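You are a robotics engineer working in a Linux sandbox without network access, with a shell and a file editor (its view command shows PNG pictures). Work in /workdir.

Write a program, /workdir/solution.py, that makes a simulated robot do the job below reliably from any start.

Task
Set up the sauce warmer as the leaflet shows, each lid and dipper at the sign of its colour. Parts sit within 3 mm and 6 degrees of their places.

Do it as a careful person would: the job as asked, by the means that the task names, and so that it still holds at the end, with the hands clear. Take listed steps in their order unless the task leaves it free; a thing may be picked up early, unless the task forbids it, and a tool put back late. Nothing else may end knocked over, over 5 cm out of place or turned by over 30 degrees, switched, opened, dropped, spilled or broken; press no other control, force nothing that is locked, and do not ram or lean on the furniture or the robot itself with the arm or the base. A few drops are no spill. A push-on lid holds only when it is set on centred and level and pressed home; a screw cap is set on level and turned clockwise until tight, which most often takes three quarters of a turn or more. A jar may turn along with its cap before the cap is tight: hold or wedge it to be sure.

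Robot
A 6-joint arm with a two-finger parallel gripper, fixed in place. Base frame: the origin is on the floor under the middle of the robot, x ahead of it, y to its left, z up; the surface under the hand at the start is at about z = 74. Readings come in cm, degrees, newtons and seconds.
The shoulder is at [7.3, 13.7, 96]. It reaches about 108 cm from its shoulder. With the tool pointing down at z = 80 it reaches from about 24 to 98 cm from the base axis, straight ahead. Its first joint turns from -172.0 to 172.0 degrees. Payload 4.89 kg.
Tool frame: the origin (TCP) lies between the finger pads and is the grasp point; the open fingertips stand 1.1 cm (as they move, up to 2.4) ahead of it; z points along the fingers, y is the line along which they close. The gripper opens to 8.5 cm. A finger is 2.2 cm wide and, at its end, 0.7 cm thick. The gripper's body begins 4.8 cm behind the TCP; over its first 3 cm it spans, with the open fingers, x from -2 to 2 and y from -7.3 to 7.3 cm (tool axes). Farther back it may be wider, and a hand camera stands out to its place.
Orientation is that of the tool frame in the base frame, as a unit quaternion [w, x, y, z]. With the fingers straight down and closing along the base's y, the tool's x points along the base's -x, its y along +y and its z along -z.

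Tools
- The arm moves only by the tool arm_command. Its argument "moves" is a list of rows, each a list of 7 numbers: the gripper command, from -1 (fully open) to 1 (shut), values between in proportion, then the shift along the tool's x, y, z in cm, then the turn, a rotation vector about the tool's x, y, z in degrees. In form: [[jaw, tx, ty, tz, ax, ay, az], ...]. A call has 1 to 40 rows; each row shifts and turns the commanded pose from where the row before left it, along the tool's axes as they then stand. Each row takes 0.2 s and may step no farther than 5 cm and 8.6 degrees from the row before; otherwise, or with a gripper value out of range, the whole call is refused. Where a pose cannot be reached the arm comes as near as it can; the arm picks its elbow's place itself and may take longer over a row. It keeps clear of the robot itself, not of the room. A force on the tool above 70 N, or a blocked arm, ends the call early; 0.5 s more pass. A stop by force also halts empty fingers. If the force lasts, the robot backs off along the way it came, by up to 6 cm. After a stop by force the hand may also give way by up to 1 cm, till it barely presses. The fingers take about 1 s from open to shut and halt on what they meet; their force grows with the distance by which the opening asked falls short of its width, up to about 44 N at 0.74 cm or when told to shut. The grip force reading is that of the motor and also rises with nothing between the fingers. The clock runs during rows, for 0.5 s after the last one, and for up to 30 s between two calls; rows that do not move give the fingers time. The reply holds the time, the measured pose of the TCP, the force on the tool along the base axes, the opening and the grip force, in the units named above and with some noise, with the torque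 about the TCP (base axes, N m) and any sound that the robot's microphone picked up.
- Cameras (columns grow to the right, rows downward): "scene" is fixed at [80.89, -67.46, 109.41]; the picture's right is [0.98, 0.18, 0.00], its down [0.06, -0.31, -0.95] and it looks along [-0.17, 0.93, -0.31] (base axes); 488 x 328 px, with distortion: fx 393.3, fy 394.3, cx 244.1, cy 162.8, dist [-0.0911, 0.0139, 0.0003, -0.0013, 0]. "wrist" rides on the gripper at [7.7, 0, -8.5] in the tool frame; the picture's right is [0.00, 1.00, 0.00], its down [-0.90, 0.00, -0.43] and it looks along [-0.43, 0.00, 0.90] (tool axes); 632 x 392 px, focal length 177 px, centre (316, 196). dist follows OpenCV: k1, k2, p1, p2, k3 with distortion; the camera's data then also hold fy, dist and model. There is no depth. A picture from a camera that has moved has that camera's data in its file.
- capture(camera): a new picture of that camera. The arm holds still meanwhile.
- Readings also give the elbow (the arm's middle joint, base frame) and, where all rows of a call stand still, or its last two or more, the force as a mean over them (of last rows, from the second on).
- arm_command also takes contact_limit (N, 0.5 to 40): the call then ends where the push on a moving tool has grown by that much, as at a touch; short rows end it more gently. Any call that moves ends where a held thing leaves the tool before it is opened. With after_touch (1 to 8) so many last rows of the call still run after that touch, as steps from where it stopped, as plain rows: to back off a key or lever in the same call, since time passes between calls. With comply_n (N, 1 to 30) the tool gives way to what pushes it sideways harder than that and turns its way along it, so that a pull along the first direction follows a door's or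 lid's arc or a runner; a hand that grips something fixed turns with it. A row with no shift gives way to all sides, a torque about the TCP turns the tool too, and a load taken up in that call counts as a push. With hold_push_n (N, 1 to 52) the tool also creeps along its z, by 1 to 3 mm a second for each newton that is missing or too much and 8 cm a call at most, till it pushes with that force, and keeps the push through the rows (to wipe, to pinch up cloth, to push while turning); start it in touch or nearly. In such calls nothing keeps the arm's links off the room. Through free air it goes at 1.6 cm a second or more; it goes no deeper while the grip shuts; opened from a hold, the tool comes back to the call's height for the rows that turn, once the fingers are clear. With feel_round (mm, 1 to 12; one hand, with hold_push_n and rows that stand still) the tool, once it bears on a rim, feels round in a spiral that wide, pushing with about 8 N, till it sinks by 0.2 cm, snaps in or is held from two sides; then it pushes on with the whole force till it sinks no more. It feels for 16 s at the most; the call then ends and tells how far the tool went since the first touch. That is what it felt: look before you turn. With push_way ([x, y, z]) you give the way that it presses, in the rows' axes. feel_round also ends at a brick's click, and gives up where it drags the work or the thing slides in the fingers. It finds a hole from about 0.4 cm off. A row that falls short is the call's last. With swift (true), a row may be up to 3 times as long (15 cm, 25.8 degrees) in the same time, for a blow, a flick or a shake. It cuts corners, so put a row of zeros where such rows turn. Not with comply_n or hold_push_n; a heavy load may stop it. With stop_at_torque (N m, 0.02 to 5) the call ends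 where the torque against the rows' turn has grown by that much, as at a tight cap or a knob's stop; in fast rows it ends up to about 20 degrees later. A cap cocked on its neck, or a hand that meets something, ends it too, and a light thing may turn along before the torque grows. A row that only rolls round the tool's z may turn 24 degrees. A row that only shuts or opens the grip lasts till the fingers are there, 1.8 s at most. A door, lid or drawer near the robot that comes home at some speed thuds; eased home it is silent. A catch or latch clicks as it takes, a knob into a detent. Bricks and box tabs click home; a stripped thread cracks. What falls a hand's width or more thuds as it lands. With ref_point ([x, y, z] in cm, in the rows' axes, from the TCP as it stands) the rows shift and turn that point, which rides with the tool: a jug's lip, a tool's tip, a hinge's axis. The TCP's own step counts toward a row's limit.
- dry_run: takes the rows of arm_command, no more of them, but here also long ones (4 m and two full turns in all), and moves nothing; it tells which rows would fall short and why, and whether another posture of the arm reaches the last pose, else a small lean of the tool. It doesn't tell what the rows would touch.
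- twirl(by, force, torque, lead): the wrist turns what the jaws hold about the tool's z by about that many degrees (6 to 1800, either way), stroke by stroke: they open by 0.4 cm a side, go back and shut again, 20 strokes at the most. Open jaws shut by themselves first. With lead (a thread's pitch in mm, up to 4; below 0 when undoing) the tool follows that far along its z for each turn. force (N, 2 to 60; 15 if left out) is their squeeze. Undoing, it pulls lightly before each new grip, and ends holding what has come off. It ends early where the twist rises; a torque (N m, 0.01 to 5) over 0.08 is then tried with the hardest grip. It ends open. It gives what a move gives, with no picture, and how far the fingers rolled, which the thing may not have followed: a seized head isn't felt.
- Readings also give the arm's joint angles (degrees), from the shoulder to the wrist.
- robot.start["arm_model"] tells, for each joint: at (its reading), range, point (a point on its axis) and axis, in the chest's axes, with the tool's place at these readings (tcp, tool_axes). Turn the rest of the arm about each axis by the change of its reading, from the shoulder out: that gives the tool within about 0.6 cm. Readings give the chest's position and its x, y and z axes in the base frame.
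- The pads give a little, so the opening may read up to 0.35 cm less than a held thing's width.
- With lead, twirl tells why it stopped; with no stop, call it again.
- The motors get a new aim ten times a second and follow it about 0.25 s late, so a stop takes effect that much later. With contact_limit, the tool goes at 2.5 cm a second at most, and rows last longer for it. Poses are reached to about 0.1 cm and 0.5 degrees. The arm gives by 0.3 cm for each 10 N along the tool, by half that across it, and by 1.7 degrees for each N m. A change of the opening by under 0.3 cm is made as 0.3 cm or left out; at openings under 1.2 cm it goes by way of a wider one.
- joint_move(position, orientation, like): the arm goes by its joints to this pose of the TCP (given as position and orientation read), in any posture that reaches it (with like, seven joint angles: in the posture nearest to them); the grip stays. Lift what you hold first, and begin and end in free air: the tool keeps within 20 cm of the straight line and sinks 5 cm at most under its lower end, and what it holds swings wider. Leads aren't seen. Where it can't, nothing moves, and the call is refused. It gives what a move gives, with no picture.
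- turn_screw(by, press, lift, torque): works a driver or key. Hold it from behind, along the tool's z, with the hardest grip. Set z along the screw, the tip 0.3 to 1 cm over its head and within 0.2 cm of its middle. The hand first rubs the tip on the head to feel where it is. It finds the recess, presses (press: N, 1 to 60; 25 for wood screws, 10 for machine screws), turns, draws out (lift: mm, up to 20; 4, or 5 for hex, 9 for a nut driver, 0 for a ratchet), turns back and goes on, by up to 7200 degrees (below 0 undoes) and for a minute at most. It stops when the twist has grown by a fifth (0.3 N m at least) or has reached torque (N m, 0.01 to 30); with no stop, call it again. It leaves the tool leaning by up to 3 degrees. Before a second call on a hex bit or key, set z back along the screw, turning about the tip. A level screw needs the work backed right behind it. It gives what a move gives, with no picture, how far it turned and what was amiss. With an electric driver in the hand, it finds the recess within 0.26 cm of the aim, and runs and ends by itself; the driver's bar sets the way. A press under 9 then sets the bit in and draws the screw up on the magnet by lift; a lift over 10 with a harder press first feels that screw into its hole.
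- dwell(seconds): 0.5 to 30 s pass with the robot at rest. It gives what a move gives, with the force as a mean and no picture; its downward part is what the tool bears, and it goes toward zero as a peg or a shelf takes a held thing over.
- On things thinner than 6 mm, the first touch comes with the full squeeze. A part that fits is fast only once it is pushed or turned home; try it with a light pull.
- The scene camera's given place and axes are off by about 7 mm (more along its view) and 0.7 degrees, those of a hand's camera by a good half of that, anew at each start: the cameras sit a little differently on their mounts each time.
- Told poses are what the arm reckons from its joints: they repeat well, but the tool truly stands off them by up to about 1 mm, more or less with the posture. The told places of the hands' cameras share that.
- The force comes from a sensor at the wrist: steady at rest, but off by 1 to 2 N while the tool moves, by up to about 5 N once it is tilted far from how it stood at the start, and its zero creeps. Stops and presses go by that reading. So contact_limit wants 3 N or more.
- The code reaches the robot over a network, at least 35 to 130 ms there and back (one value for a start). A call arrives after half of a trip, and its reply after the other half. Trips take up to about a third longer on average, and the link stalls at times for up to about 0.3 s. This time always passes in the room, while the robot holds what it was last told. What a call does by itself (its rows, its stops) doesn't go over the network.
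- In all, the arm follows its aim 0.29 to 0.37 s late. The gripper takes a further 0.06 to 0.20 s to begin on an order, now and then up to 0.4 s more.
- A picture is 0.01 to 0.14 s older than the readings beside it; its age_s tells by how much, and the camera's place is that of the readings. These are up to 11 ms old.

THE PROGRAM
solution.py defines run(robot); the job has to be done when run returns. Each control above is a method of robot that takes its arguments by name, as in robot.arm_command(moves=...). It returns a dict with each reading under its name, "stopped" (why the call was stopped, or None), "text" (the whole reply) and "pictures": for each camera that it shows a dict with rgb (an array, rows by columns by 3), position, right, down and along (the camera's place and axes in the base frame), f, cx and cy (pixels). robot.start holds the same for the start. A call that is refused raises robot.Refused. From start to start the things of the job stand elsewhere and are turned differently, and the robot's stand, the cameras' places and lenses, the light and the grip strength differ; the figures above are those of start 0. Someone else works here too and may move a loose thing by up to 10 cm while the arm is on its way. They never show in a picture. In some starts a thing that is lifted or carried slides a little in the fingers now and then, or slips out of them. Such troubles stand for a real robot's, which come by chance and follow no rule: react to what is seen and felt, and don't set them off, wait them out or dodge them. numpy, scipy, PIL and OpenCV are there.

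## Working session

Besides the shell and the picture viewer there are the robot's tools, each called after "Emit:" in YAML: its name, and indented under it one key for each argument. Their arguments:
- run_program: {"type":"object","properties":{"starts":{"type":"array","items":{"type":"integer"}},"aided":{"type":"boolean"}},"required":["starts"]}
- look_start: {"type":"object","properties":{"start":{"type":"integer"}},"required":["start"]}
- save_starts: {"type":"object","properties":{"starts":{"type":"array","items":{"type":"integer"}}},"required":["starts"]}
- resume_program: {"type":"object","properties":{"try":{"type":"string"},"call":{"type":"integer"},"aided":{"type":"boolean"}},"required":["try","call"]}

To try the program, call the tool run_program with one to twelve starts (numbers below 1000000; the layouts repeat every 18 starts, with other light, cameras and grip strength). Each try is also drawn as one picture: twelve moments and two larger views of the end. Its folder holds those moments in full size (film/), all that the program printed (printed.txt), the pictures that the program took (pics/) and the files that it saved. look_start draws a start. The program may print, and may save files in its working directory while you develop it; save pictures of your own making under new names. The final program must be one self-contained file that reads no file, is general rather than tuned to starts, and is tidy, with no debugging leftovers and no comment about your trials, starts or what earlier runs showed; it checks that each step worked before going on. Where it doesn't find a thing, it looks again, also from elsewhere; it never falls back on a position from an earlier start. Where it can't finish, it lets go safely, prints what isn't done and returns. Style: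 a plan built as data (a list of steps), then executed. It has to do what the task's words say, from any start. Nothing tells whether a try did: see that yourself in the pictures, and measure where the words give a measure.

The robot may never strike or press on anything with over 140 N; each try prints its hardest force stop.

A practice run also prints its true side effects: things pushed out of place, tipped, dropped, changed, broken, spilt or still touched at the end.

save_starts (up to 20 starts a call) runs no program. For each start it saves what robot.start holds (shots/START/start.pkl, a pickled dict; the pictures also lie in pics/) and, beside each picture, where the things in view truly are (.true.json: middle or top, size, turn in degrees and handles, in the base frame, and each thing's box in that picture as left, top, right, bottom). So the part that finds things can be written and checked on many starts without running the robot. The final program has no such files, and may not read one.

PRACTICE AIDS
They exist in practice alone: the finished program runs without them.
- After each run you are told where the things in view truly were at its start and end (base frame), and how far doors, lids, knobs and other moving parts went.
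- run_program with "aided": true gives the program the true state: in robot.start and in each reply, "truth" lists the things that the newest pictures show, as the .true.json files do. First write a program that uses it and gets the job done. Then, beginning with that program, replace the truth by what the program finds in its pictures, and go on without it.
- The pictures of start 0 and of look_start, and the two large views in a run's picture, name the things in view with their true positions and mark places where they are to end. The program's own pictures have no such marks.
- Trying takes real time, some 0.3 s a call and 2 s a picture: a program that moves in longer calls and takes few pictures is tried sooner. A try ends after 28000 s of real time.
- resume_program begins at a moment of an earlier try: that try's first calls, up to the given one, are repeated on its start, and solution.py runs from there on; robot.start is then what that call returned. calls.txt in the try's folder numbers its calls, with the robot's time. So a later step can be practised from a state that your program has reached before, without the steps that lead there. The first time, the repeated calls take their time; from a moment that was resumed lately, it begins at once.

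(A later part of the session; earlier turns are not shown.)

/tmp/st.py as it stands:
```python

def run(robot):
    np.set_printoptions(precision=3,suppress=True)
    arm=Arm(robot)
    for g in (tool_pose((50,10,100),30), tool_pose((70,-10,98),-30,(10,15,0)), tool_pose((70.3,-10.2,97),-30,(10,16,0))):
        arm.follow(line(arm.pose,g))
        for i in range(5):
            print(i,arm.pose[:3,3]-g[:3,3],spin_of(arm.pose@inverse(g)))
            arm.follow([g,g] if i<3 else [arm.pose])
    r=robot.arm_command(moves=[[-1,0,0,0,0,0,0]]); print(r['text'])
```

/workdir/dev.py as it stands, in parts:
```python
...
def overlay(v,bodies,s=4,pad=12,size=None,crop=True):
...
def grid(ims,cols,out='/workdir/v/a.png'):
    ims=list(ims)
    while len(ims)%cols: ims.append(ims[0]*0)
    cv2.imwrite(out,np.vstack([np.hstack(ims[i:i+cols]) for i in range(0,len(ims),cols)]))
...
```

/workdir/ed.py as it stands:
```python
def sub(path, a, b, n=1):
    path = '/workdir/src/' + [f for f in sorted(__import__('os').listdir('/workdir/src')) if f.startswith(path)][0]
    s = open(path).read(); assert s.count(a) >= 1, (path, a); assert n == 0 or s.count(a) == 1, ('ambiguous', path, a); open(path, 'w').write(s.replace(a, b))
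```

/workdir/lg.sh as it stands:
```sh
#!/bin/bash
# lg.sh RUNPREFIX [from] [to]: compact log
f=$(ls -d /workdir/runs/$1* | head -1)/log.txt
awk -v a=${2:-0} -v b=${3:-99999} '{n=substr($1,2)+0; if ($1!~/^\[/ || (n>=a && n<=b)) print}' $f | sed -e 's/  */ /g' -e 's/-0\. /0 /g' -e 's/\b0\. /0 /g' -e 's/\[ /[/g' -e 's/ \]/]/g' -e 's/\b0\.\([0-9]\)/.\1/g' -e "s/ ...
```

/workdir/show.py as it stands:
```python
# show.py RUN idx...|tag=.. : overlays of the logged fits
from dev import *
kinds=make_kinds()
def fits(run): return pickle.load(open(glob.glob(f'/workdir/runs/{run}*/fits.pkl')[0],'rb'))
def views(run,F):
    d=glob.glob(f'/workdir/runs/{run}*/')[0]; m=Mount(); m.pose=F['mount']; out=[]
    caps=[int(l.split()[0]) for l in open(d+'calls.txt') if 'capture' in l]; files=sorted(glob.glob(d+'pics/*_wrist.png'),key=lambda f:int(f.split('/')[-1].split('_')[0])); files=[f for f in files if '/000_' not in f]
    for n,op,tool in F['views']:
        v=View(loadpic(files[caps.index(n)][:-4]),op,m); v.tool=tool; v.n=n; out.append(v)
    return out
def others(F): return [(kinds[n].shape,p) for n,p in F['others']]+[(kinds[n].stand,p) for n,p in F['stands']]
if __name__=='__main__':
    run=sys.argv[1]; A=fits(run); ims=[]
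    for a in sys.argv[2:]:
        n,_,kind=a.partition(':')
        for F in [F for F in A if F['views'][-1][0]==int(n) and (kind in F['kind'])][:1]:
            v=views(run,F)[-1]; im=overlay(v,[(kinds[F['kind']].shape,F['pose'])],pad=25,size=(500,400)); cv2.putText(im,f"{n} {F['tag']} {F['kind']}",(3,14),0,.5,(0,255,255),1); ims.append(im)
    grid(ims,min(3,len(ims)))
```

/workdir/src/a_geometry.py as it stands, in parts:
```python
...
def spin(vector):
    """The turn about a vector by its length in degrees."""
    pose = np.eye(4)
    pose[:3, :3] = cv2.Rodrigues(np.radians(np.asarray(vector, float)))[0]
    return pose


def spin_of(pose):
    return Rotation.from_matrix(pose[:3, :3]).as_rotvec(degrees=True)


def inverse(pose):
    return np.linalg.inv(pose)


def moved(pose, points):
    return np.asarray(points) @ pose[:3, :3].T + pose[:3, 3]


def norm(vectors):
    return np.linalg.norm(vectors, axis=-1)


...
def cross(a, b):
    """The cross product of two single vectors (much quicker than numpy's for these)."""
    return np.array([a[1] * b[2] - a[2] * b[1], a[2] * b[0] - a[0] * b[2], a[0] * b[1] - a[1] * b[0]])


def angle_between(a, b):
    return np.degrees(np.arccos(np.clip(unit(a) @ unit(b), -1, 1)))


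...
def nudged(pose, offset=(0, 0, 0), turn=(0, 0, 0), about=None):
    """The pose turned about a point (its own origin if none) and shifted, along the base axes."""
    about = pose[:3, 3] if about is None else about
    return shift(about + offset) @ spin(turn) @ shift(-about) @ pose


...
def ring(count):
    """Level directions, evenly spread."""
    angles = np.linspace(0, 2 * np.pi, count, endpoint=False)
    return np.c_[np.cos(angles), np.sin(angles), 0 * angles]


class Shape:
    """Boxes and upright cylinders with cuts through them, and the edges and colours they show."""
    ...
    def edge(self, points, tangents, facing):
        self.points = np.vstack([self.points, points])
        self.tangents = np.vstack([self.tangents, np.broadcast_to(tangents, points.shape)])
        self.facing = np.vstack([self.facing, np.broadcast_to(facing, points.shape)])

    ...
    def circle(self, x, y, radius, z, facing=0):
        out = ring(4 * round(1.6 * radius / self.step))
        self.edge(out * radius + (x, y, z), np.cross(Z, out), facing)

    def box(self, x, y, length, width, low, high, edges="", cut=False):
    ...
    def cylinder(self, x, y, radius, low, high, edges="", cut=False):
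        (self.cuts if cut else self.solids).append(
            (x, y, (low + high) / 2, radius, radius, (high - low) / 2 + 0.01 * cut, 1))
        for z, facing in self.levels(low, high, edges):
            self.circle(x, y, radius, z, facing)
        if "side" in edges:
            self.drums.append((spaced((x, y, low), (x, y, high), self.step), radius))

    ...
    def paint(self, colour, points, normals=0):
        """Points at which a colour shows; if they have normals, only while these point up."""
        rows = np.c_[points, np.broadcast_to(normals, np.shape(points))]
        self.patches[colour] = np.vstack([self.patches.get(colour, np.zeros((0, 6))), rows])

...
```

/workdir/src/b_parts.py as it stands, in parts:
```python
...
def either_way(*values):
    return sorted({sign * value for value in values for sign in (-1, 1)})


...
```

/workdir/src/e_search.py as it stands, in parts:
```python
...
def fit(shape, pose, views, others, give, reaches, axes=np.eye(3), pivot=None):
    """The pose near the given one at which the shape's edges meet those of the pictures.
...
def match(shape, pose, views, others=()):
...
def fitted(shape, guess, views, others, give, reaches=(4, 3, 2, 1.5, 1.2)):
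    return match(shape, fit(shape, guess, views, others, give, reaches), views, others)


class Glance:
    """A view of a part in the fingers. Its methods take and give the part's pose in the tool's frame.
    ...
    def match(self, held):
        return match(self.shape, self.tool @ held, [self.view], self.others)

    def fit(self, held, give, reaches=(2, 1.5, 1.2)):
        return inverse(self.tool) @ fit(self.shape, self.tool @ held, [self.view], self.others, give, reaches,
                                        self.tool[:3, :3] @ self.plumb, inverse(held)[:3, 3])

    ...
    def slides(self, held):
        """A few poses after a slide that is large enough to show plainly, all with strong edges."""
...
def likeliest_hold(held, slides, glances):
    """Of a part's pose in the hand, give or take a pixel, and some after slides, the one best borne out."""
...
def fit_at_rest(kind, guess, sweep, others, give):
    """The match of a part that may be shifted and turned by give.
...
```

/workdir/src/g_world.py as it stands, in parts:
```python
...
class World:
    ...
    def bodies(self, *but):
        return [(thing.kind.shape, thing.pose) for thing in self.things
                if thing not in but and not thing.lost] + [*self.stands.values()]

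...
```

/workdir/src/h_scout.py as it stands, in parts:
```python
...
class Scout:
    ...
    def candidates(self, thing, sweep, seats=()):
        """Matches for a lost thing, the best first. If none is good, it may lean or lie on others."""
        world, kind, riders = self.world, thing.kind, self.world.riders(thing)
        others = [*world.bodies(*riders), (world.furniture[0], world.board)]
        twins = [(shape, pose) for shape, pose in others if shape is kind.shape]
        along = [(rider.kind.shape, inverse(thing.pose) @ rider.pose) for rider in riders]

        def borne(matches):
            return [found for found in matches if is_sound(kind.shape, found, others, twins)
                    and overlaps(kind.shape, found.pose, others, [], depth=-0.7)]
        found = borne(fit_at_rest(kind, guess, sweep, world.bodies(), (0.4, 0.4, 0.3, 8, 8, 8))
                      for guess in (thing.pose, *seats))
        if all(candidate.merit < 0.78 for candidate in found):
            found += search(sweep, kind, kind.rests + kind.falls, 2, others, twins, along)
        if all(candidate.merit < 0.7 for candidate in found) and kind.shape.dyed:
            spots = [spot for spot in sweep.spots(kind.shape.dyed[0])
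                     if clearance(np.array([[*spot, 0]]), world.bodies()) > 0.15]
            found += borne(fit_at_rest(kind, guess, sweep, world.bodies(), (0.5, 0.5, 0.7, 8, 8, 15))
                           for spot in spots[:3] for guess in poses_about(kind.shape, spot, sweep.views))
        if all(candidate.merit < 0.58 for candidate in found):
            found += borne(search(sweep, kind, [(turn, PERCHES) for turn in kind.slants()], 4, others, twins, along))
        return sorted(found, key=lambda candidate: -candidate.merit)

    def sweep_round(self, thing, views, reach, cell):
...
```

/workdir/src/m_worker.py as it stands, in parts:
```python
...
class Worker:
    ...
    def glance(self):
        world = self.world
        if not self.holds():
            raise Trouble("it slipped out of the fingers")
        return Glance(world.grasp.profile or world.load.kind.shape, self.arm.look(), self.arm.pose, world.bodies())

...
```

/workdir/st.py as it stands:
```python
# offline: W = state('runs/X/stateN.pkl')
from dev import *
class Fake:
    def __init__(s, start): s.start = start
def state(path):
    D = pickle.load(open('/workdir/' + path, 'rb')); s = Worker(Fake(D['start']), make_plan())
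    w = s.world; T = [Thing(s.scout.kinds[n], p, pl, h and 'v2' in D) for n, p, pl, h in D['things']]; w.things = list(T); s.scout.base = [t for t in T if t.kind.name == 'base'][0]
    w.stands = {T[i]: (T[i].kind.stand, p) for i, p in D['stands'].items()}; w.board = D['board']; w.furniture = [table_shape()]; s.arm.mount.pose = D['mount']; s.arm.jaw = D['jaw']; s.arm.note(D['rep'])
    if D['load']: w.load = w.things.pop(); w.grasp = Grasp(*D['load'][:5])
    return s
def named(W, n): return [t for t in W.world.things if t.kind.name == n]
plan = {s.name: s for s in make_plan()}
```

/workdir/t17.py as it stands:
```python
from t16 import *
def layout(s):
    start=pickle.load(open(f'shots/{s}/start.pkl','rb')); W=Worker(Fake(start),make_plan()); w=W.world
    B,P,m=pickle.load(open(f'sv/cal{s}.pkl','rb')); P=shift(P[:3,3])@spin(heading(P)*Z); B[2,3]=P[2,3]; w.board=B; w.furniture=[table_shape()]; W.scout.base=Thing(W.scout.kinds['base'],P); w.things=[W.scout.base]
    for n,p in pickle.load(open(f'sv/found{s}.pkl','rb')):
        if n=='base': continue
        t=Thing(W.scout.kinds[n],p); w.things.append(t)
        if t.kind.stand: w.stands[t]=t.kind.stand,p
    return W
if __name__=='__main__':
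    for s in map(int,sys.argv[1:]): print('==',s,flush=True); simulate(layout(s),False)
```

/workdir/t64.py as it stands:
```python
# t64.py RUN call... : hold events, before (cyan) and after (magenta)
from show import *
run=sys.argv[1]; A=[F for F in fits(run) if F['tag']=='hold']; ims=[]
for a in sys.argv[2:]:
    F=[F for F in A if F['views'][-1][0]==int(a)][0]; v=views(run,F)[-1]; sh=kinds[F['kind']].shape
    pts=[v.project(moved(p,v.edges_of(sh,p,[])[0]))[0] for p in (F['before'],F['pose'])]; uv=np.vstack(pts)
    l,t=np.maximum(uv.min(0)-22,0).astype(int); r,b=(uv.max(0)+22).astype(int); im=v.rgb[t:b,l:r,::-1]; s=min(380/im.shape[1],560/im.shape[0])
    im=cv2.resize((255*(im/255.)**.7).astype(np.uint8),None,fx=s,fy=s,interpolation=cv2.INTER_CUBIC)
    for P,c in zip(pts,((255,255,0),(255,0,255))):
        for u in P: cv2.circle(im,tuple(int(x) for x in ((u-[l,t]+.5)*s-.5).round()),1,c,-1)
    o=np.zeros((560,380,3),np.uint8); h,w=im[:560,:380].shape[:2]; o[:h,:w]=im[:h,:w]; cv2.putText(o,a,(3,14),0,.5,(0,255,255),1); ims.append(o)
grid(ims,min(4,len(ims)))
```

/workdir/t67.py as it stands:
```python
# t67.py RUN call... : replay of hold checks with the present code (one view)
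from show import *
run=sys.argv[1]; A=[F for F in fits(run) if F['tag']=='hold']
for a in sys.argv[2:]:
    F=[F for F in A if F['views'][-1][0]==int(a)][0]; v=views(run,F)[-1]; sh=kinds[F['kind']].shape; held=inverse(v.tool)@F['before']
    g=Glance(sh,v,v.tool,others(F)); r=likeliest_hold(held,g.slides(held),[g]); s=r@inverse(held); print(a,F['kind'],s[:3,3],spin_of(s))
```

```bash
cd /workdir && cat > t68.py <<'EOF'
# t68.py RUN call tag : all views of a logged fit
from show import *
run,n,tag=sys.argv[1:4]; F=[F for F in fits(run) if F['views'][-1][0]==int(n) and F['tag']==tag and (len(sys.argv)<5 or sys.argv[4] in F['kind'])][-1]
grid([overlay(v,[(kinds[F['kind']].shape,F['pose'])],pad=22,size=(480,360)) for v in views(run,F)[-6:]],3)
EOF
python t68.py 043_start15 1331 exam; ./lg.sh 043_start15 1287 1352 | grep "red sign\|cands" | cut -c1-220; cat runs/043_start15/printed.txt | tail -3
```

```text
[1287] search red sign 3 [] 0s
[1287] cands ['e0.57 c1.0 s1.5 [8.7 -1.3 4.2] t0', 'e0.43 c1.0 s1.5 [7.8 -1.2 5.2] t170']
[1287] examine red sign True e0.57 c1.0 s1.5 [-.21 0 -.04] [0 0 1.5] | true [.44 -.2 .17] tilt 15
[1287] found again red sign [9. -1.3 7.2] -> [8.7 -1.3 4.2] tilt 0
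[1306] red sign: pick at [8.7 -1.3 4.2] tilt 0 cost 3.4 w5.2 lean 45/45 clr 1.1/1.3 hid .0
[1310] refit red sign False e0.17 c1.0 s0.4 [0 0 -0.] [0 0 -0.]
[1310] TROUBLE not where it was: red sign [8.7 -6.8 10.7]
[1322] search red sign 3 [] 0s
[1322] cands ['e0.55 c1.0 s1.6 [8.9 -1.3 4.1] t0', 'e0.55 c1.0 s1.7 [8.9 -1.3 4.1] t0']
[1331] search red sign 3 [] 0s
[1331] cands ['e0.57 c1.0 s1.5 [8.8 -1.3 4.2] t0', 'e0.44 c1.0 s1.5 [7.4 -1.2 5.1] t169', 'e0.46 c0.9 s1.5 [7.3 -1.2 5.2] t174']
[1331] examine red sign True e0.57 c1.0 s1.5 [-.09 .02 .07] [0 0 1.3] | true [.33 -.21 .16] tilt 15
[1331] found again red sign [8.7 -1.3 4.2] -> [8.8 -1.3 4.2] tilt 0
[1350] SITS red sign True [-.25 -.06 .19] [.3 0 -.4] | true [.38 -.18 .17] tilt 15 inbase [9.18 -7.8 4.6]
red sign: the arm was stopped on its way: test drop
red sign: not where it was: red sign
the warmer is set up
```

View /workdir/v/a.png

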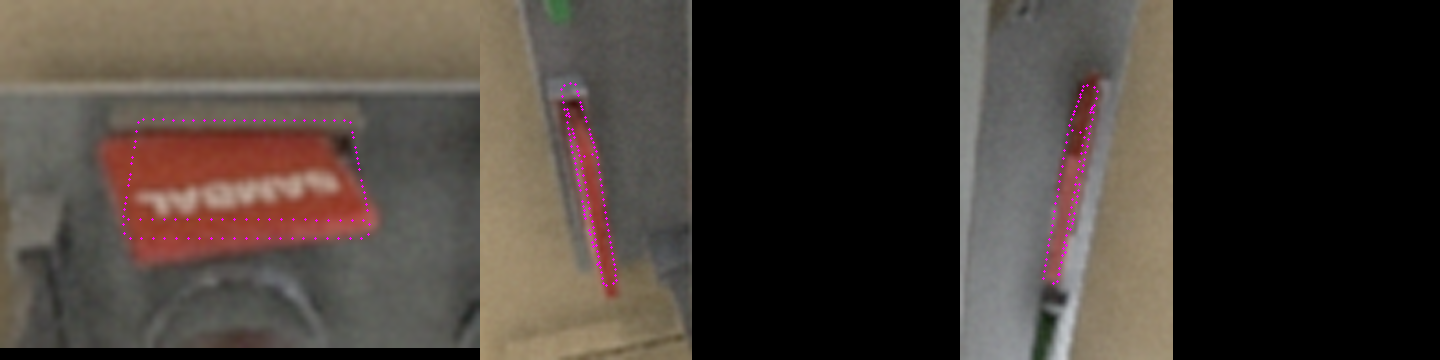

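```bash
cd /workdir && cat t53.py && python - <<'EOF'
from ed import sub
sub('h_','''        return sorted(found, key=lambda candidate: -candidate.merit)
''','''        if found and kind.tumbles:
            best = max(found, key=lambda candidate: candidate.merit).pose
            found += borne(fit_at_rest(kind, nudged(best, turn=turn * axis, about=moved(best, kind.shape.middle)),
                                       sweep, world.bodies(), (0.5, 0.5, 0.7, 8, 8, 8))
                           for axis in best[:3, :3].T for turn in (-15, 15))
        return sorted(found, key=lambda candidate: -candidate.merit)
''')
EOF
python t53.py 043_start15:1331 043_start15:1287 043_start15:1322
```

```text
# t53.py RUN call...: replay of Scout.candidates
from st import *
import show,cProfile,pstats
def setup(run,F):
    W=Worker(Fake(pickle.load(open(glob.glob(f'runs/{run}*/state*.pkl')[0],'rb'))['start']),make_plan()); w=W.world; K=W.scout.kinds
    w.board=F['board']; w.furniture=[table_shape()]; w.things=[Thing(K[n],p,lost=l) for (n,p),l in zip(F['others'],F['lost'])]; W.scout.base=w.things[0]; W.arm.mount.pose=F['mount']
    w.stands={i:(K[n].stand,p) for i,(n,p) in enumerate(F['stands'])}; t=Thing(K[F['kind']],F['pose'],lost=True); w.things.append(t)
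    lo,hi,cell=F['grid']; return W,t,Sweep(show.views(run,F),w.board,lo,hi+cell/2,cell)
if __name__=='__main__':
  for a in sys.argv[1:]:
    run,n=a.split(':')
    for F in [F for F in show.fits(run) if F['tag']=='cand' and F['views'][-1][0]==int(n)][:1]:
        W,t,sw=setup(run,F); t0=time.time(); pr=cProfile.Profile(); R=pr.runcall(W.scout.candidates,t,sw,F['seats']) if 'P' in __import__('os').environ else W.scout.candidates(t,sw,F['seats'])
        print(a,F['kind'],f'{time.time()-t0:.0f}s',[f"{x.support:.2f} s{x.shown:.1f} {moved(inverse(W.world.board)@x.pose,t.kind.shape.middle).round(1)} t{angle_between(x.pose[:3,2],Z):.0f}" for x in R[:4]],flush=True)
        if 'P' in __import__('os').environ: pstats.Stats(pr).sort_stats('cumtime').print_stats(14)
043_start15:1331 red sign 3s ['0.71 s1.5 [ 9.  -1.3  4.7] t14', '0.57 s1.5 [ 8.8 -1.3  4.2] t0', '0.57 s1.5 [ 8.7 -1.3  4.3] t0', '0.44 s1.5 [ 7.4 -1.2  5.1] t169']
043_start15:1287 red sign 3s ['0.67 s1.5 [ 9.1 -1.3  4.6] t15', '0.57 s1.5 [ 8.7 -1.3  4.3] t0', '0.57 s1.5 [ 8.7 -1.3  4.2] t0', '0.43 s1.5 [ 7.8 -1.2  5.2] t170']
043_start15:1322 red sign 6s ['0.68 s1.9 [ 9.1 -1.3  4.6] t15', '0.55 s1.6 [ 8.9 -1.3  4.1] t0', '0.55 s1.7 [ 8.9 -1.3  4.1] t0', '0.55 s1.7 [ 8.9 -1.3  4.1] t0']
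```

```bash
cd /workdir && python - <<'EOF'
from ed import sub
sub('h_','''        if found and kind.tumbles:
            best = max(found, key=lambda candidate: candidate.merit).pose
            found += borne(fit_at_rest(kind, nudged(best, turn=turn * axis, about=moved(best, kind.shape.middle)),
                                       sweep, world.bodies(), (0.5, 0.5, 0.7, 8, 8, 8))
                           for axis in best[:3, :3].T for turn in (-15, 15))
        return sorted(found, key=lambda candidate: -candidate.merit)
''','''        found.sort(key=lambda candidate: -candidate.merit)
        if found and kind.tumbles:
            best = found[0].pose
            askew = borne(fit_at_rest(kind, nudged(best, turn=turn * axis, about=moved(best, kind.shape.middle)),
                                      sweep, world.bodies(), (0.5, 0.5, 0.7, 8, 8, 8))
                          for axis in best[:3, :3].T for turn in (-15, 15))
            found[0] = max([found[0], *askew], key=lambda candidate: candidate.merit)
        return found
''')
EOF
./lg.sh 043_start12 150 560 | grep -v "refit\|DRY\|search\|cands\|SITS.*True" | cut -c1-150
```

```text
[150] SLID w1.61 e0.53 c1.0 s0.3 [-.23 -.13 .02] [.5 -1. -.4] | true [.18 -.07 -.12] tilt 1
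[152] INJECT yellow dipper [12.5 14.3 21.6]
[153] TROUBLE the arm was stopped on its way: test drop [12.5 14.3 21.6]
[176] examine yellow dipper True e0.57 c1.0 s1.7 [-.29 -.02 .07] [1.1 -4.7 -24.3] | true [-.11 -.23 -.3] tilt 39
[176] found again yellow dipper [13.7 13.7 15.4] -> [16.7 21.8 5.3] tilt 39
[195] yellow dipper: pick at [16.7 21.8 5.3] tilt 39 cost 1.1 w3.6 lean 1/1 clr 1.1/2.9 hid .0
[203] hold w3.57 e0.67 c1.0 s0.3 [.13 -.04 -.03] [.4 1.7 .4] | true [-.11 -.2 -.13] tilt 40
[206] hold w3.57 e0.62 c1.0 s0.3 [0 0 0.] [0 0 -0.] | true [-.1 -.15 -.11] tilt 38
[218] examine yellow dipper True e0.66 c1.0 s1.7 [1.19 4.5 -.41] [-35.5 4.1 -46.4] | true [-.01 -.12 -.28] tilt 73
[218] yellow dipper: pick at [.3 -7.2 3.5] tilt 73 cost 2.4 w3.6 lean 13/13 clr 1.2/2.1 hid .0
[227] hold w3.60 e0.69 c1.0 s0.4 [.03 0 .02] [0 .6 0] | true [.09 -.08 -.31] tilt 73
[232] no slide after all
[232] hold w3.60 e0.59 c1.0 s0.4 [0 0 0.] [0 0 0.] | true [.08 -.03 -.28] tilt 74
[244] examine yellow dipper True e0.67 c1.0 s1.8 [-.15 1.64 .1] [-15.4 .2 5.8] | true [.09 -.06 -.27] tilt 88
[244] yellow dipper: pick at [2.8 -9.5 1.9] tilt 88 cost 4.0 w3.6 lean 48/40 clr .9/.9 hid .0
[254] SLID w3.60 e0.75 c1.0 s0.2 [-.51 -.01 .53] [-.1 14.6 .1] | true [-.07 .13 2.14] tilt 88
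[262] TROUBLE there is no clear route [4.5 -12.9 8.5]
[263] hold w3.60 e0.75 c1.0 s0.2 [0 0 0.] [0 0 0.] | true [-.07 .13 2.14] tilt 88
[263] TROUBLE as it is held, it cannot be put down there [4.5 -12.9 8.5]
[266] hold w3.60 e0.61 c1.0 s0.2 [0 0 0.] [0 0 0.] | true [1.35 -1.62 -.29] tilt 15
[278] examine yellow dipper True e0.69 c1.0 s1.7 [-.59 7.68 -4.18] [-74.4 -21.1 -26.2] | true [.02 -.14 -.26] tilt 77
[278] yellow dipper: pick at [-2.4 -4.5 3.1] tilt 76 cost 3.4 w3.6 lean 36/40 clr 1.0/.9 hid .0
[288] hold w3.57 e0.65 c1.0 s0.3 [-.23 -.03 .08] [.5 1.4 .3] | true [.12 -.04 .24] tilt 77
[293] SLID w3.57 e0.62 c1.0 s0.3 [-.07 .04 -.11] [-.4 .5 -.3] | true [-.1 -.27 -.18] tilt 1
[305] examine yellow dipper True e0.49 c1.0 s1.4 [-.22 -.1 -.04] [-.2 -.1 -6.4] | true [.18 -.16 -.23] tilt 0
[305] yellow dipper: pick at [2.8 -9.9 7.] tilt 0 cost .3 w1.2 lean 0/0 clr 3.0/3.0 hid .0
[313] hold w1.19 e0.62 c1.0 s0.3 [.02 -.07 .01] [.2 0 .3] | true [-.07 -.01 -.21] tilt 1
[316] hold w1.19 e0.69 c1.0 s0.3 [0 0 0.] [0 0 -0.] | true [.01 .01 -.14] tilt 0
[318] hold w1.19 e0.63 c1.0 s0.4 [0 0 0.] [0 0 -0.] | true [-.01 -.02 -.21] tilt 1
[323] home True [.09 .02 -.05] stopped
[326] green dipper: pick at [28.9 -.9 6.9] tilt 0 cost .1 w1.2 lean 0/0 clr 2.3/3.0 hid .0
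[334] hold w1.19 e0.56 c1.0 s0.3 [-.17 -.11 .01] [.4 -.6 .3] | true [.21 -.1 -.18] tilt 0
[336] INJECT green dipper [20.2 4.7 20.1]
[337] TROUBLE the arm was stopped on its way: test drop [20.2 4.7 20.1]
[360] examine green dipper True e0.68 c1.0 s1.6 [.04 .09 .04] [.2 .1 1.5] | true [-.12 -.1 -.08] tilt 88
[360] found again green dipper [20.1 3.4 13.9] -> [25.1 9.8 1.7] tilt 89
[379] green dipper: pick at [25.1 9.8 1.7] tilt 89 cost 3.8 w3.0 lean 6/6 clr 1.5/2.7 hid .0
[387] hold w2.97 e0.79 c1.0 s0.2 [-.16 -.06 -.01] [.3 -1. .2] | true [.08 -.03 -.24] tilt 88
[393] SLID w2.97 e0.71 c1.0 s0.5 [.12 .02 -.03] [-.4 2.9 -.3] | true [.01 0 -.17] tilt 89
[405] examine green dipper True e0.76 c1.0 s1.7 [.01 -.04 .01] [.1 .1 -3.7] | true [-.09 -.1 -.17] tilt 88
[405] green dipper: pick at [3. -10. 1.8] tilt 89 cost 4.0 w3.6 lean 49/40 clr .8/.9 hid .0
[415] SLID w3.60 e0.75 c1.0 s0.2 [-.42 -.02 .22] [.3 .8 .2] | true [-.01 -.04 .4] tilt 88
[420] SLID w3.60 e0.65 c1.0 s0.2 [.07 -.01 -.21] [.1 4.8 .2] | true [.64 -.49 -.05] tilt 2
[432] examine green dipper False e0.02 c0.0 s1.5 [0 0 0.] [0 0 0.] | true [-7.59 3.97 -5.37] tilt 88
[432] TROUBLE it did not stay as it was put down [5.1 -9.5 22.8]
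[453] examine green dipper True e0.68 c1.0 s1.7 [-.04 -.02 0] [.2 .2 -.3] | true [.04 -.02 -.26] tilt 88
[453] found again green dipper [3. -9.9 7.] -> [-4.6 -5.9 1.9] tilt 88
[453] green dipper: pick at [-4.6 -5.9 1.9] tilt 88 cost 4.6 w3.6 lean 38/50 clr .8/.8 hid .0
[461] hold w3.60 e0.70 c1.0 s0.2 [-.01 -.05 -.04] [.5 .5 -.4] | true [.08 -.1 -.52] tilt 91
[466] SLID w3.60 e0.51 c1.0 s0.2 [-.09 .03 -.12] [-.3 .9 -.4] | true [-.14 .37 -.24] tilt 3
[478] examine green dipper True e0.57 c1.0 s1.4 [-.18 .31 -.06] [-.1 0 -5.7] | true [.19 -.04 -.23] tilt 0
[478] green dipper: pick at [2.7 -9.8 7.] tilt 0 cost .2 w1.6 lean 0/0 clr 3.0/3.0 hid .0
[486] hold w1.61 e0.50 c1.0 s0.3 [.03 -.06 0] [.2 .1 .2] | true [.02 -.3 -.21] tilt 0
[489] hold w1.61 e0.59 c1.0 s0.3 [0 0 0.] [0 0 0.] | true [-.05 -.21 -.26] tilt 0
[491] hold w1.61 e0.57 c1.0 s0.3 [0 0 0.] [0 0 -0.] | true [-.04 -.24 -.2] tilt 0
[494] home True [-.04 .01 .02] stopped
[497] red dipper: pick at [29.2 6.4 6.9] tilt 0 cost .1 w1.6 lean 0/0 clr 3.0/3.0 hid .0
[505] hold w1.61 e0.60 c1.0 s0.3 [-.22 -.07 .03] [.3 -1.1 -.3] | true [.07 -.17 -.17] tilt 0
[507] INJECT red dipper [14.7 12.6 21.6]
[508] TROUBLE the arm was stopped on its way: test drop [14.7 12.6 21.6]
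[531] examine red dipper True e0.69 c1.0 s1.8 [.07 .01 -.03] [-.7 .6 4.] | true [.05 -.05 -.28] tilt 93
[531] found again red dipper [14.8 11.2 15.4] -> [27.3 19.8 1.3] tilt 94
[550] red dipper: pick at [27.3 19.8 1.3] tilt 94 cost 4.0 w3.6 lean 11/11 clr .5/3.0 hid .0
[558] hold w3.60 e0.62 c1.0 s0.3 [-.14 .04 .04] [-.3 -.5 .1] | true [-.14 -.18 -.18] tilt 93
```

```bash
cd /workdir && python t64.py 043_start12 254 415 420 687; python t67.py 043_start12 254 415 420 687 466 586 733 812;  python t67.py 043_start15 753 966
```

```text
254 yellow dipper [-0.87 -0.02  0.61] [ 0.03 12.4   0.34]
415 green dipper [-0.67 -0.02  0.52] [ 0.33 -0.88  0.09]
420 green dipper [-0.17 -0.   -0.19] [ 0.04  6.47 -0.02]
687 red dipper [-0.19 -0.06 -0.03] [-0.    6.65  1.1 ]
466 green dipper [-0.13  0.03 -0.1 ] [-0.33  0.86 -0.35]
586 red dipper [-0.12 -0.01 -0.14] [-0.22 -0.01  0.35]
733 red dipper [-0.1   0.01 -0.11] [ 0.01  0.14 -0.2 ]
812 red dipper [-0.09  0.03 -0.11] [-0.09 -2.45 -0.13]
753 green dipper [ 0.3  -0.   -0.09] [ 0.13 -0.06 -0.06]
966 red dipper [ 0.56  0.   -0.47] [-0.42 -0.37  0.38]
```

View /workdir/v/a.png

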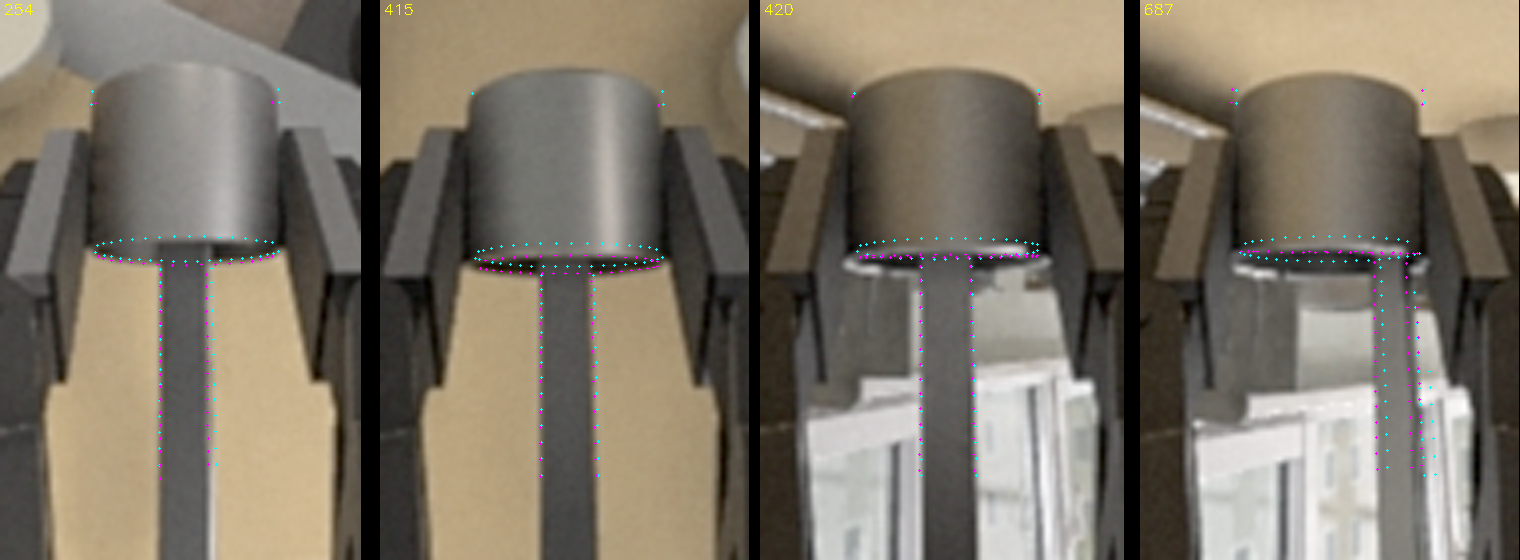

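```bash
cd /workdir && python - <<'EOF'
from ed import sub
sub('a_','''    def circle(self, x, y, radius, z, facing=0):
        out = ring(4 * round(1.6 * radius / self.step))
        self.edge(out * radius + (x, y, z), np.cross(Z, out), facing)
''','''    def circle(self, x, y, radius, z, facing=0, flare=0):
        out = ring(4 * round(1.6 * radius / self.step))
        self.edge(out * radius + (x, y, z), np.cross(Z, out), facing + flare * out)
''')
sub('b_','''    for radius, z, facing in ((1.65, 3.0, Z), (1.78, 3.0, -Z), (1.78, 0, -Z)):
        shape.circle(0, 0, radius, z, facing)
''','''    shape.circle(0, 0, 1.65, 3.0, Z)
    shape.circle(0, 0, 1.78, 0, -Z)
    for z in (0, 3.0):
        shape.circle(0, 0, 1.78, z, -Z, flare=1)
''')
EOF
cat > t69.py <<'EOF'
# cup grasps: replay chain of hold checks with the present code; error against the truth
from show import *
import re
def dip(h,lo):
    shape = Shape(step=0.25); shape.cylinder(0, 0, 1.78, lo, h, "side"); shape.cylinder(0, 0, 1.62, 0.15, h, cut=True); shape.circle(0, 0, 1.65, h, Z); shape.circle(0, 0, 1.78, lo, -Z)
    for z in (lo, h): shape.circle(0, 0, 1.78, z, -Z, flare=1)
    shape.box(0, 1.5, 0.98, 0.22, 3.05, 10.0, "side"); shape.box(0, 1.5, 1.48, 1.06, 10.08, 13.92, "top side foot"); shape.paint('grey',[(0,0,1)]); return shape
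ims=[]; ES=collections.defaultdict(list)
for run in ('043_start12','043_start15'):
    A=[F for F in fits(run) if F['tag']=='hold']; TR={}
    for l in open(f'runs/{run}/log.txt'):
        m=re.match(r'\[(\d+)\]\s+(hold|SLID).*true \[([^\]]*)\] tilt (\S+)',l)
        if m: TR[int(m[1])]=np.array(m[3].split(),float),float(m[4])
    for k,F in enumerate(A):
        n,op,tool=F['views'][-1]
        if 'dipper' not in F['kind'] or op<2.5: continue
        sh=kinds[F['kind']].shape; v=views(run,F)[-1]; fresh=n-A[k-1]['views'][-1][0]>10; g=Glance(sh,v,tool,others(F))
        R=[p for n_,p in F['others'] if n_=='base'][0][:3,:3]; true=moved(F['pose'],sh.middle)+R@TR[n][0]+.22*Z+R@(0,.12,0)
        if fresh: held=inverse(tool)@F['before']; e0=norm(moved(tool@held,sh.middle)-true); held=g.fit(held,(0.1, 0.07, 0.02, 1.5, 1.5, 1.5))
        e1=norm(moved(tool@held,sh.middle)-true); new=likeliest_hold(held,g.slides(held),[g]); e2=norm(moved(tool@new,sh.middle)-true)
        print(run[-2:],n,op,'fresh' if fresh else '     ',f'{e0:.2f} {e1:.2f} {e2:.2f} e{g.match(held).edges:.2f} {g.match(new).edges:.2f}',(new@inverse(held))[:3,3] if new is not held else '',round(spin_of(new@inverse(held))[1],1) if new is not held else '','tilt',TR[n][1],round(angle_between((tool@new)[:3,2],Z))); held=new
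        for h in (2.9,3,3.1,3.2): ES[h].append(fitted(dip(h,0),tool@held,[v],[],(.2,.2,.2,2,2,2),(3,2,1.5,1.2)).edges)
        if n in (254,415,420,687,753,966,466,812): ims.append(overlay(v,[(sh,tool@held)],pad=15,size=(380,480)))
grid(ims,4); print({h:np.mean(e).round(3) for h,e in ES.items()})
EOF
python t69.py
```

```text
12 203 3.57 fresh 0.09 0.15 0.15 e0.61 0.61   tilt 40.0 41
12 206 3.57       0.09 0.14 0.14 e0.66 0.66   tilt 38.0 39
12 227 3.6 fresh 0.11 0.17 0.17 e0.78 0.78   tilt 73.0 73
12 232 3.6       0.11 0.18 0.18 e0.61 0.61   tilt 74.0 73
12 254 3.6 fresh 0.15 0.12 0.40 e0.44 0.60 [-0.34 -0.01  0.37] -0.5 tilt 88.0 88
12 263 3.6       0.15 0.40 0.40 e0.60 0.60   tilt 88.0 88
12 266 3.6       0.15 0.16 0.18 e0.24 0.67 [-0.17 -0.02 -0.11] 1.4 tilt 15.0 13
12 288 3.57 fresh 0.25 0.27 0.27 e0.65 0.65   tilt 77.0 78
12 293 3.57       0.25 0.15 0.07 e0.23 0.57 [-0.07  0.04 -0.08] 0.2 tilt 1.0 1
12 387 2.97 fresh 0.17 0.11 0.11 e0.78 0.78   tilt 88.0 88
12 393 2.97       0.17 0.22 0.12 e0.29 0.69 [-0.   -0.   -0.04] 3.3 tilt 89.0 89
12 415 3.6 fresh 0.15 0.21 0.57 e0.39 0.78 [-0.41  0.    0.16] 0.3 tilt 88.0 91
12 420 3.6       0.15 0.39 0.33 e0.42 0.71 [-0.15 -0.   -0.16] 0.4 tilt 2.0 1
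12 461 3.6 fresh 0.34 0.40 0.40 e0.73 0.73   tilt 91.0 88
12 466 3.6       0.34 0.65 0.34 e0.36 0.56 [ 0.05  0.01 -0.2 ] 7.7 tilt 3.0 7
12 558 3.6 fresh 0.14 0.16 0.16 e0.62 0.62   tilt 93.0 94
12 561 3.6       0.14 0.15 0.15 e0.57 0.57   tilt 93.0 94
12 581 3.6 fresh 0.09 0.12 0.12 e0.63 0.63   tilt 88.0 90
12 586 3.6       0.09 0.29 0.12 e0.21 0.51 [-0.21 -0.01 -0.05] 0.2 tilt 2.0 0
12 634 3.46 fresh 0.21 0.17 0.17 e0.52 0.52   tilt 111.0 110
12 637 3.46       0.21 0.35 0.35 e0.64 0.64   tilt 111.0 110
12 657 3.01 fresh 0.19 0.13 0.13 e0.47 0.47   tilt 90.0 91
12 662 3.01       0.19 0.13 0.13 e0.46 0.46   tilt 91.0 92
12 682 3.43 fresh 0.19 0.16 0.52 e0.49 0.71 [-0.28 -0.06  0.29] 0.0 tilt 90.0 92
12 687 3.43       0.19 0.33 0.30 e0.38 0.73 [-0.2  -0.01 -0.14] 0.3 tilt 3.0 1
12 728 3.6 fresh 0.16 0.12 0.12 e0.65 0.65   tilt 88.0 90
12 733 3.6       0.16 0.35 0.15 e0.30 0.66 [-0.25  0.02 -0.18] 3.8 tilt 1.0 4
12 784 3.53 fresh 0.39 0.41 0.41 e0.50 0.50   tilt 82.0 86
12 787 3.53       0.39 0.41 0.19 e0.40 0.71 [-0.18  0.   -0.15] -2.5 tilt 87.0 90
12 807 3.43 fresh 0.23 0.26 0.26 e0.71 0.71   tilt 90.0 92
12 812 3.43       0.23 0.30 0.36 e0.36 0.64 [-0.33  0.02 -0.39] 5.2 tilt 3.0 5
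12 861 3.43 fresh 0.23 0.27 0.27 e0.59 0.59   tilt 111.0 111
12 864 3.43       0.23 0.31 0.31 e0.55 0.55   tilt 111.0 110
12 886 3.6 fresh 0.09 0.06 0.06 e0.64 0.64   tilt 88.0 90
12 895 3.6       0.09 0.06 0.06 e0.66 0.66   tilt 88.0 90
12 900 3.6       0.09 0.40 0.33 e0.30 0.55 [-0.11  0.01 -0.16] 1.2 tilt 13.0 10
12 923 3.6 fresh 0.18 0.15 0.11 e0.51 0.54 [ 0.01 -0.04 -0.03] 0.8 tilt 86.0 87
12 928 3.6       0.18 0.12 0.12 e0.49 0.49   tilt 87.0 87
15 725 3.55 fresh 0.17 0.16 0.16 e0.60 0.60   tilt 88.0 87
15 728 3.55       0.17 0.21 0.21 e0.61 0.61   tilt 90.0 89
15 748 3.6 fresh 0.15 0.13 0.13 e0.66 0.66   tilt 88.0 89
15 753 3.6       0.15 0.45 0.14 e0.07 0.61 [ 0.3  -0.   -0.08] -0.0 tilt 1.0 0
15 961 3.49 fresh 0.01 0.01 0.18 e0.23 0.43 [-0.18 -0.01 -0.07] -0.0 tilt 90.0 91
15 966 3.49       0.01 0.51 0.44 e0.06 0.53 [ 0.6   0.03 -0.41] 0.1 tilt 0.0 1
{2.9: np.float64(0.652), 3: np.float64(0.658), 3.1: np.float64(0.647), 3.2: np.float64(0.583)}
```

View /workdir/v/a.png

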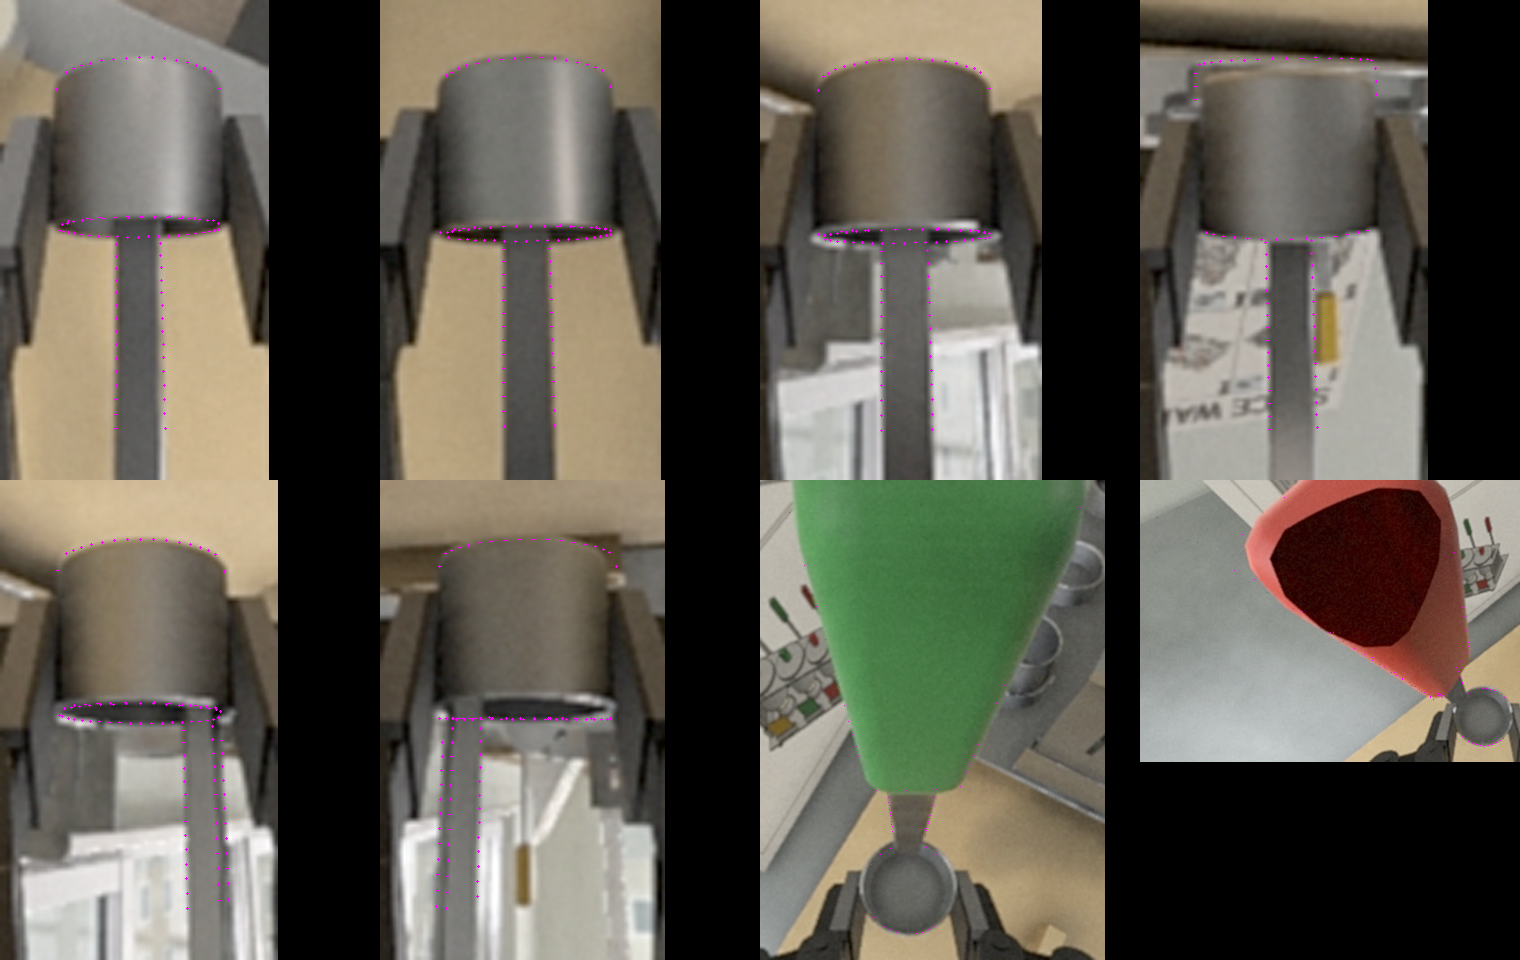

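```bash
cd /workdir && grep -h -A8 "dipper: pick.*w3.6" runs/03[3-9]*/log.txt | grep -c "home"; python - <<'EOF'
from ed import sub
sub('b_','''    profile: Shape = None ''','''    blind: bool = False             # the camera cannot tell how the part slides in it
    profile: Shape = None ''')
sub('b_','''either_way(40, 50, 62, 75, 90, 105, 120), (0.6,))
''','''either_way(40, 50, 62, 75, 90, 105, 120), (0.6,),
                        makeshift=True, blind=True)
''')
sub('m_','''            first, slides = glance, glance.slides(held)
''','''            first, slides = glance, [] if world.grasp.blind else glance.slides(held)
''')
sub('g_','''        turn = spin_of(thing.pose) if thing.kind.symmetry == 1 else thing.kind.tumbles[0]
''','''        turn = max(thing.kind.tumbles[:None if thing.kind.symmetry == 1 else 1],
                   key=lambda turn: spin(turn)[2, :3] @ thing.pose[2, :3])
''')
EOF
grep -n "Grasp(\*" src/x_debug.py st.py; cat t56.py; cat t51.py
```

```text
0
src/x_debug.py:94:    if D['load']: w.load = w.things.pop(); w.grasp = Grasp(*D['load'][:7], profile=next(g.profile for g in w.load.kind.grasps if g.profile) if D['load'][7] else None)
st.py:9:    if D['load']: w.load = w.things.pop(); w.grasp = Grasp(*D['load'][:5])
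# t56.py STATE KIND: clearances of all grasps on the loose, tilted part of that kind, and the move planned
from st import *
W=state(sys.argv[1]); w=W.world; t=min((t for t in named(W,sys.argv[2]) if t.place is None),key=lambda t:t.pose[2,2]); B=inverse(w.board)
print('middle',moved(B,t.middle),'z axis',(B@t.pose)[:3,2],'y axis',(B@t.pose)[:3,1],'robot',(B@np.eye(4))[:3,3],'base',(B@W.scout.base.pose)[:3,3],'grasps',len(t.kind.grasps))
R=[]
for g in t.kind.grasps:
  for P in t.kind.equivalents(t.pose):
    tool=P@g.tool; lean=angle_between(tool[:3,2],-Z)
    if lean<80:
        room=w.links.solve(tool)[0]; R.append((w.pick_clearance(t,g,P),room,lean,g.width,g.grounded,*(g.tool@shift(0,0,fingertip(g.width)))[:3,3]))
R=np.array(R); print(len(R)); print(R[np.argsort(-R[:,0])[:int(sys.argv[3]) if len(sys.argv)>3 else 6]])
step=[s for s in W.undone() if s.kind==t.kind.name][0]; t0=time.time(); T=w.next_move([t],t.kind.equivalents(W.seat(step)),W.arm.pose)
print(T and (T.cost,T.grasp.width,T.grasp.makeshift,angle_between(T.goal[:3,2],Z)),f'{time.time()-t0:.0f}s')
# t51.py KINDWORD N layouts...: share of random landing poses near the carry path for which next_move finds nothing
from t17 import *
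import os
def advance(W,upto):
    w=W.world
    for step in W.plan:
        things=[t for t in w.things if t.kind.name==step.kind and t.place is None]
        if step is upto: return things[0]
        things[0].pose=W.seat(step); things[0].place=step.place
def landing(W,t,step,rng):
    w=W.world; sh=t.kind.shape; a,b=t.middle,moved(W.seat(step),sh.middle); others=w.bodies(t)
    for _ in range(200):
        p=a+(b-a)*rng.uniform(.3,1)+rng.normal(0,4,3); turns=list(t.kind.tumbles)+([0*X] if t.kind.symmetry==0 else []); turn=turns[rng.integers(len(turns))]
        pose=spin(rng.uniform(0,360)*Z)@spin(turn); pose=shift((p-moved(pose,sh.middle))*(1,1,0))@pose; pose=raised(pose,w.board[2,3]-2-lowest(sh,pose))
        def hit(pose): return any(min(body.distance(moved(inverse(at)@pose,sh.outline),0).min(),sh.distance(moved(inverse(pose)@at,body.outline),0).min(),body.distance(moved(inverse(at)@pose,sh.outline*.9+.1*sh.middle),0).min())<-.02 for body,at in others+[(table_shape(),w.board)] if norm(moved(at,body.middle)-pose[:3,3])<body.radius+20)
        for k in range(60,-2,-1):
            if hit(raised(pose,.1*k+.9)): break
        z=lowest(sh,raised(pose,.1*k+1))-w.board[2,3]
        if z<.15 or 1.7<z<1.95 or 'panel' in t.kind.name and z<3.1 and abs(moved(inverse(W.scout.base.pose),moved(pose,sh.middle))[:2]).__lt__((12,7)).all(): return raised(pose,.1*k+1)
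if __name__=='__main__':
  word,N=sys.argv[1],int(sys.argv[2]); out=[]
  for s in map(int,sys.argv[3:]):
    rng=np.random.default_rng(s)
    for i in range(N):
        W=layout(s); steps=[x for x in W.plan if word in x.kind]; step=steps[rng.integers(len(steps))]; t=advance(W,step); w=W.world
        t.pose=landing(W,t,step,rng); t0=time.time(); goals=t.kind.equivalents(W.seat(step)); near=tool_pose(t.middle+25*Z,heading(w.board)+90); line_=f"{s}.{i} {moved(inverse(w.board),t.middle).round(1)} t{angle_between(t.pose[:3,2],Z):.0f}:"
        for k in range(4):
            T=w.next_move([t],goals,near)
            if T is None: line_+=' STUCK'; break
            line_+=f" w{T.grasp.width} c{T.cost:.1f} t{angle_between(T.goal[:3,2],Z):.0f};"
            if any(T.goal is g for g in goals): break
            P=T.goal if T.goal[2,2]<.5 else nudged(T.goal,turn=swing(T.goal[:3,2],Z)); t.pose=raised(P,w.board[2,3]-lowest(t.kind.shape,P)); near=T.goal@T.grasp.tool
        else: line_+=' LOOP'
        out.append(line_); 
        if 'STUCK' in line_ or 'LOOP' in line_ or time.time()-t0>60 or os.environ.get('V'): print(line_,f'{time.time()-t0:.0f}s',flush=True)
  print(word,len(out),'stuck',sum('STUCK' in l or 'LOOP' in l for l in out),'moves',np.mean([l.count(';') for l in out]).round(1))
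```

```bash
cd /workdir && python t56.py runs/043_start12/state121.pkl panel 5; python t56.py runs/043_start15/state1101.pkl "yellow sign" 5;  python t56.py runs/043_start15/state1182.pkl "yellow sign" 5; (timeout 250 python t51.py sign 4 0 3 7 12 15 > v/l0 2>&1 & timeout 250 python t51.py dipper 3 1 4 8 12 14 > v/l1 2>&1; wait); cat v/l0 v/l1
```

```text
middle [16.53  8.02  2.83] z axis [-0.79 -0.    0.61] y axis [-0.  1. -0.] robot [-16.68 -58.56 -75.25] base [ 0.01  6.52 -0.  ] grasps 334
340
[[-0.09  3.75 52.61  0.5   0.    0.   -3.2   6.8 ]
 [-0.09  3.75 52.61  0.5   0.    0.   -3.2   6.8 ]
 [-0.09  3.75 52.61  0.5   0.    0.    3.2   6.8 ]
 [-0.09  3.75 52.61  0.5   0.    0.    3.2   6.8 ]
 [-0.09  3.62 52.61  0.5   0.    0.    0.    6.8 ]]
None 4s
middle [-9.32  0.55  2.63] z axis [ 0.05 -0.98  0.2 ] y axis [-0.1   0.19  0.98] robot [-25.81 -49.22 -75.17] base [ 0.04  6.54 -0.01] grasps 236
204
[[ 0.03  5.27 33.77  5.2   0.    0.   -0.21  2.99]
 [ 0.03  5.27 33.77  5.2   0.    0.    0.21  2.99]
 [ 0.03  5.27 33.77  5.2   0.    0.    0.21  2.99]
 [ 0.03  5.27 33.77  5.2   0.    0.   -0.21  2.99]
 [ 0.02  6.85 30.81  5.2   1.    0.    0.64  2.58]]
None 6s
middle [-9.09  0.43  2.42] z axis [ 0.05 -0.97  0.25] y axis [-0.1  -0.26 -0.96] robot [-25.81 -49.22 -75.17] base [ 0.02  6.53 -0.01] grasps 236
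204
[[ 0.1   9.39 28.03  5.2   1.    0.   -0.64  2.58]
 [ 0.1   9.39 28.03  5.2   1.    0.    0.64  2.58]
 [ 0.1   9.39 28.03  5.2   1.    0.    0.64  2.58]
 [ 0.1   9.39 28.03  5.2   1.    0.   -0.64  2.58]
 [ 0.1   4.61 40.79  5.2   1.    0.   -0.8   2.77]]
None 5s
0.0 [  4.5 -12.6   0.1] t90: w5.2 c4.8 t90; w5.2 c5.5 t0; w5.2 c2.6 t0; 83s
0.1 [15.   2.4  2. ] t90: STUCK 7s
0.2 [-7.4  0.3  2. ] t90: STUCK 9s
3.0 [17.7 -7.7  0.1] t90: STUCK 5s
3.1 [ 6.6 -8.5  0.1] t90: w5.2 c4.8 t90; w5.2 c5.7 t0; 67s
1.2 [12.6 -2.9  1.1] t99: STUCK 2s
```

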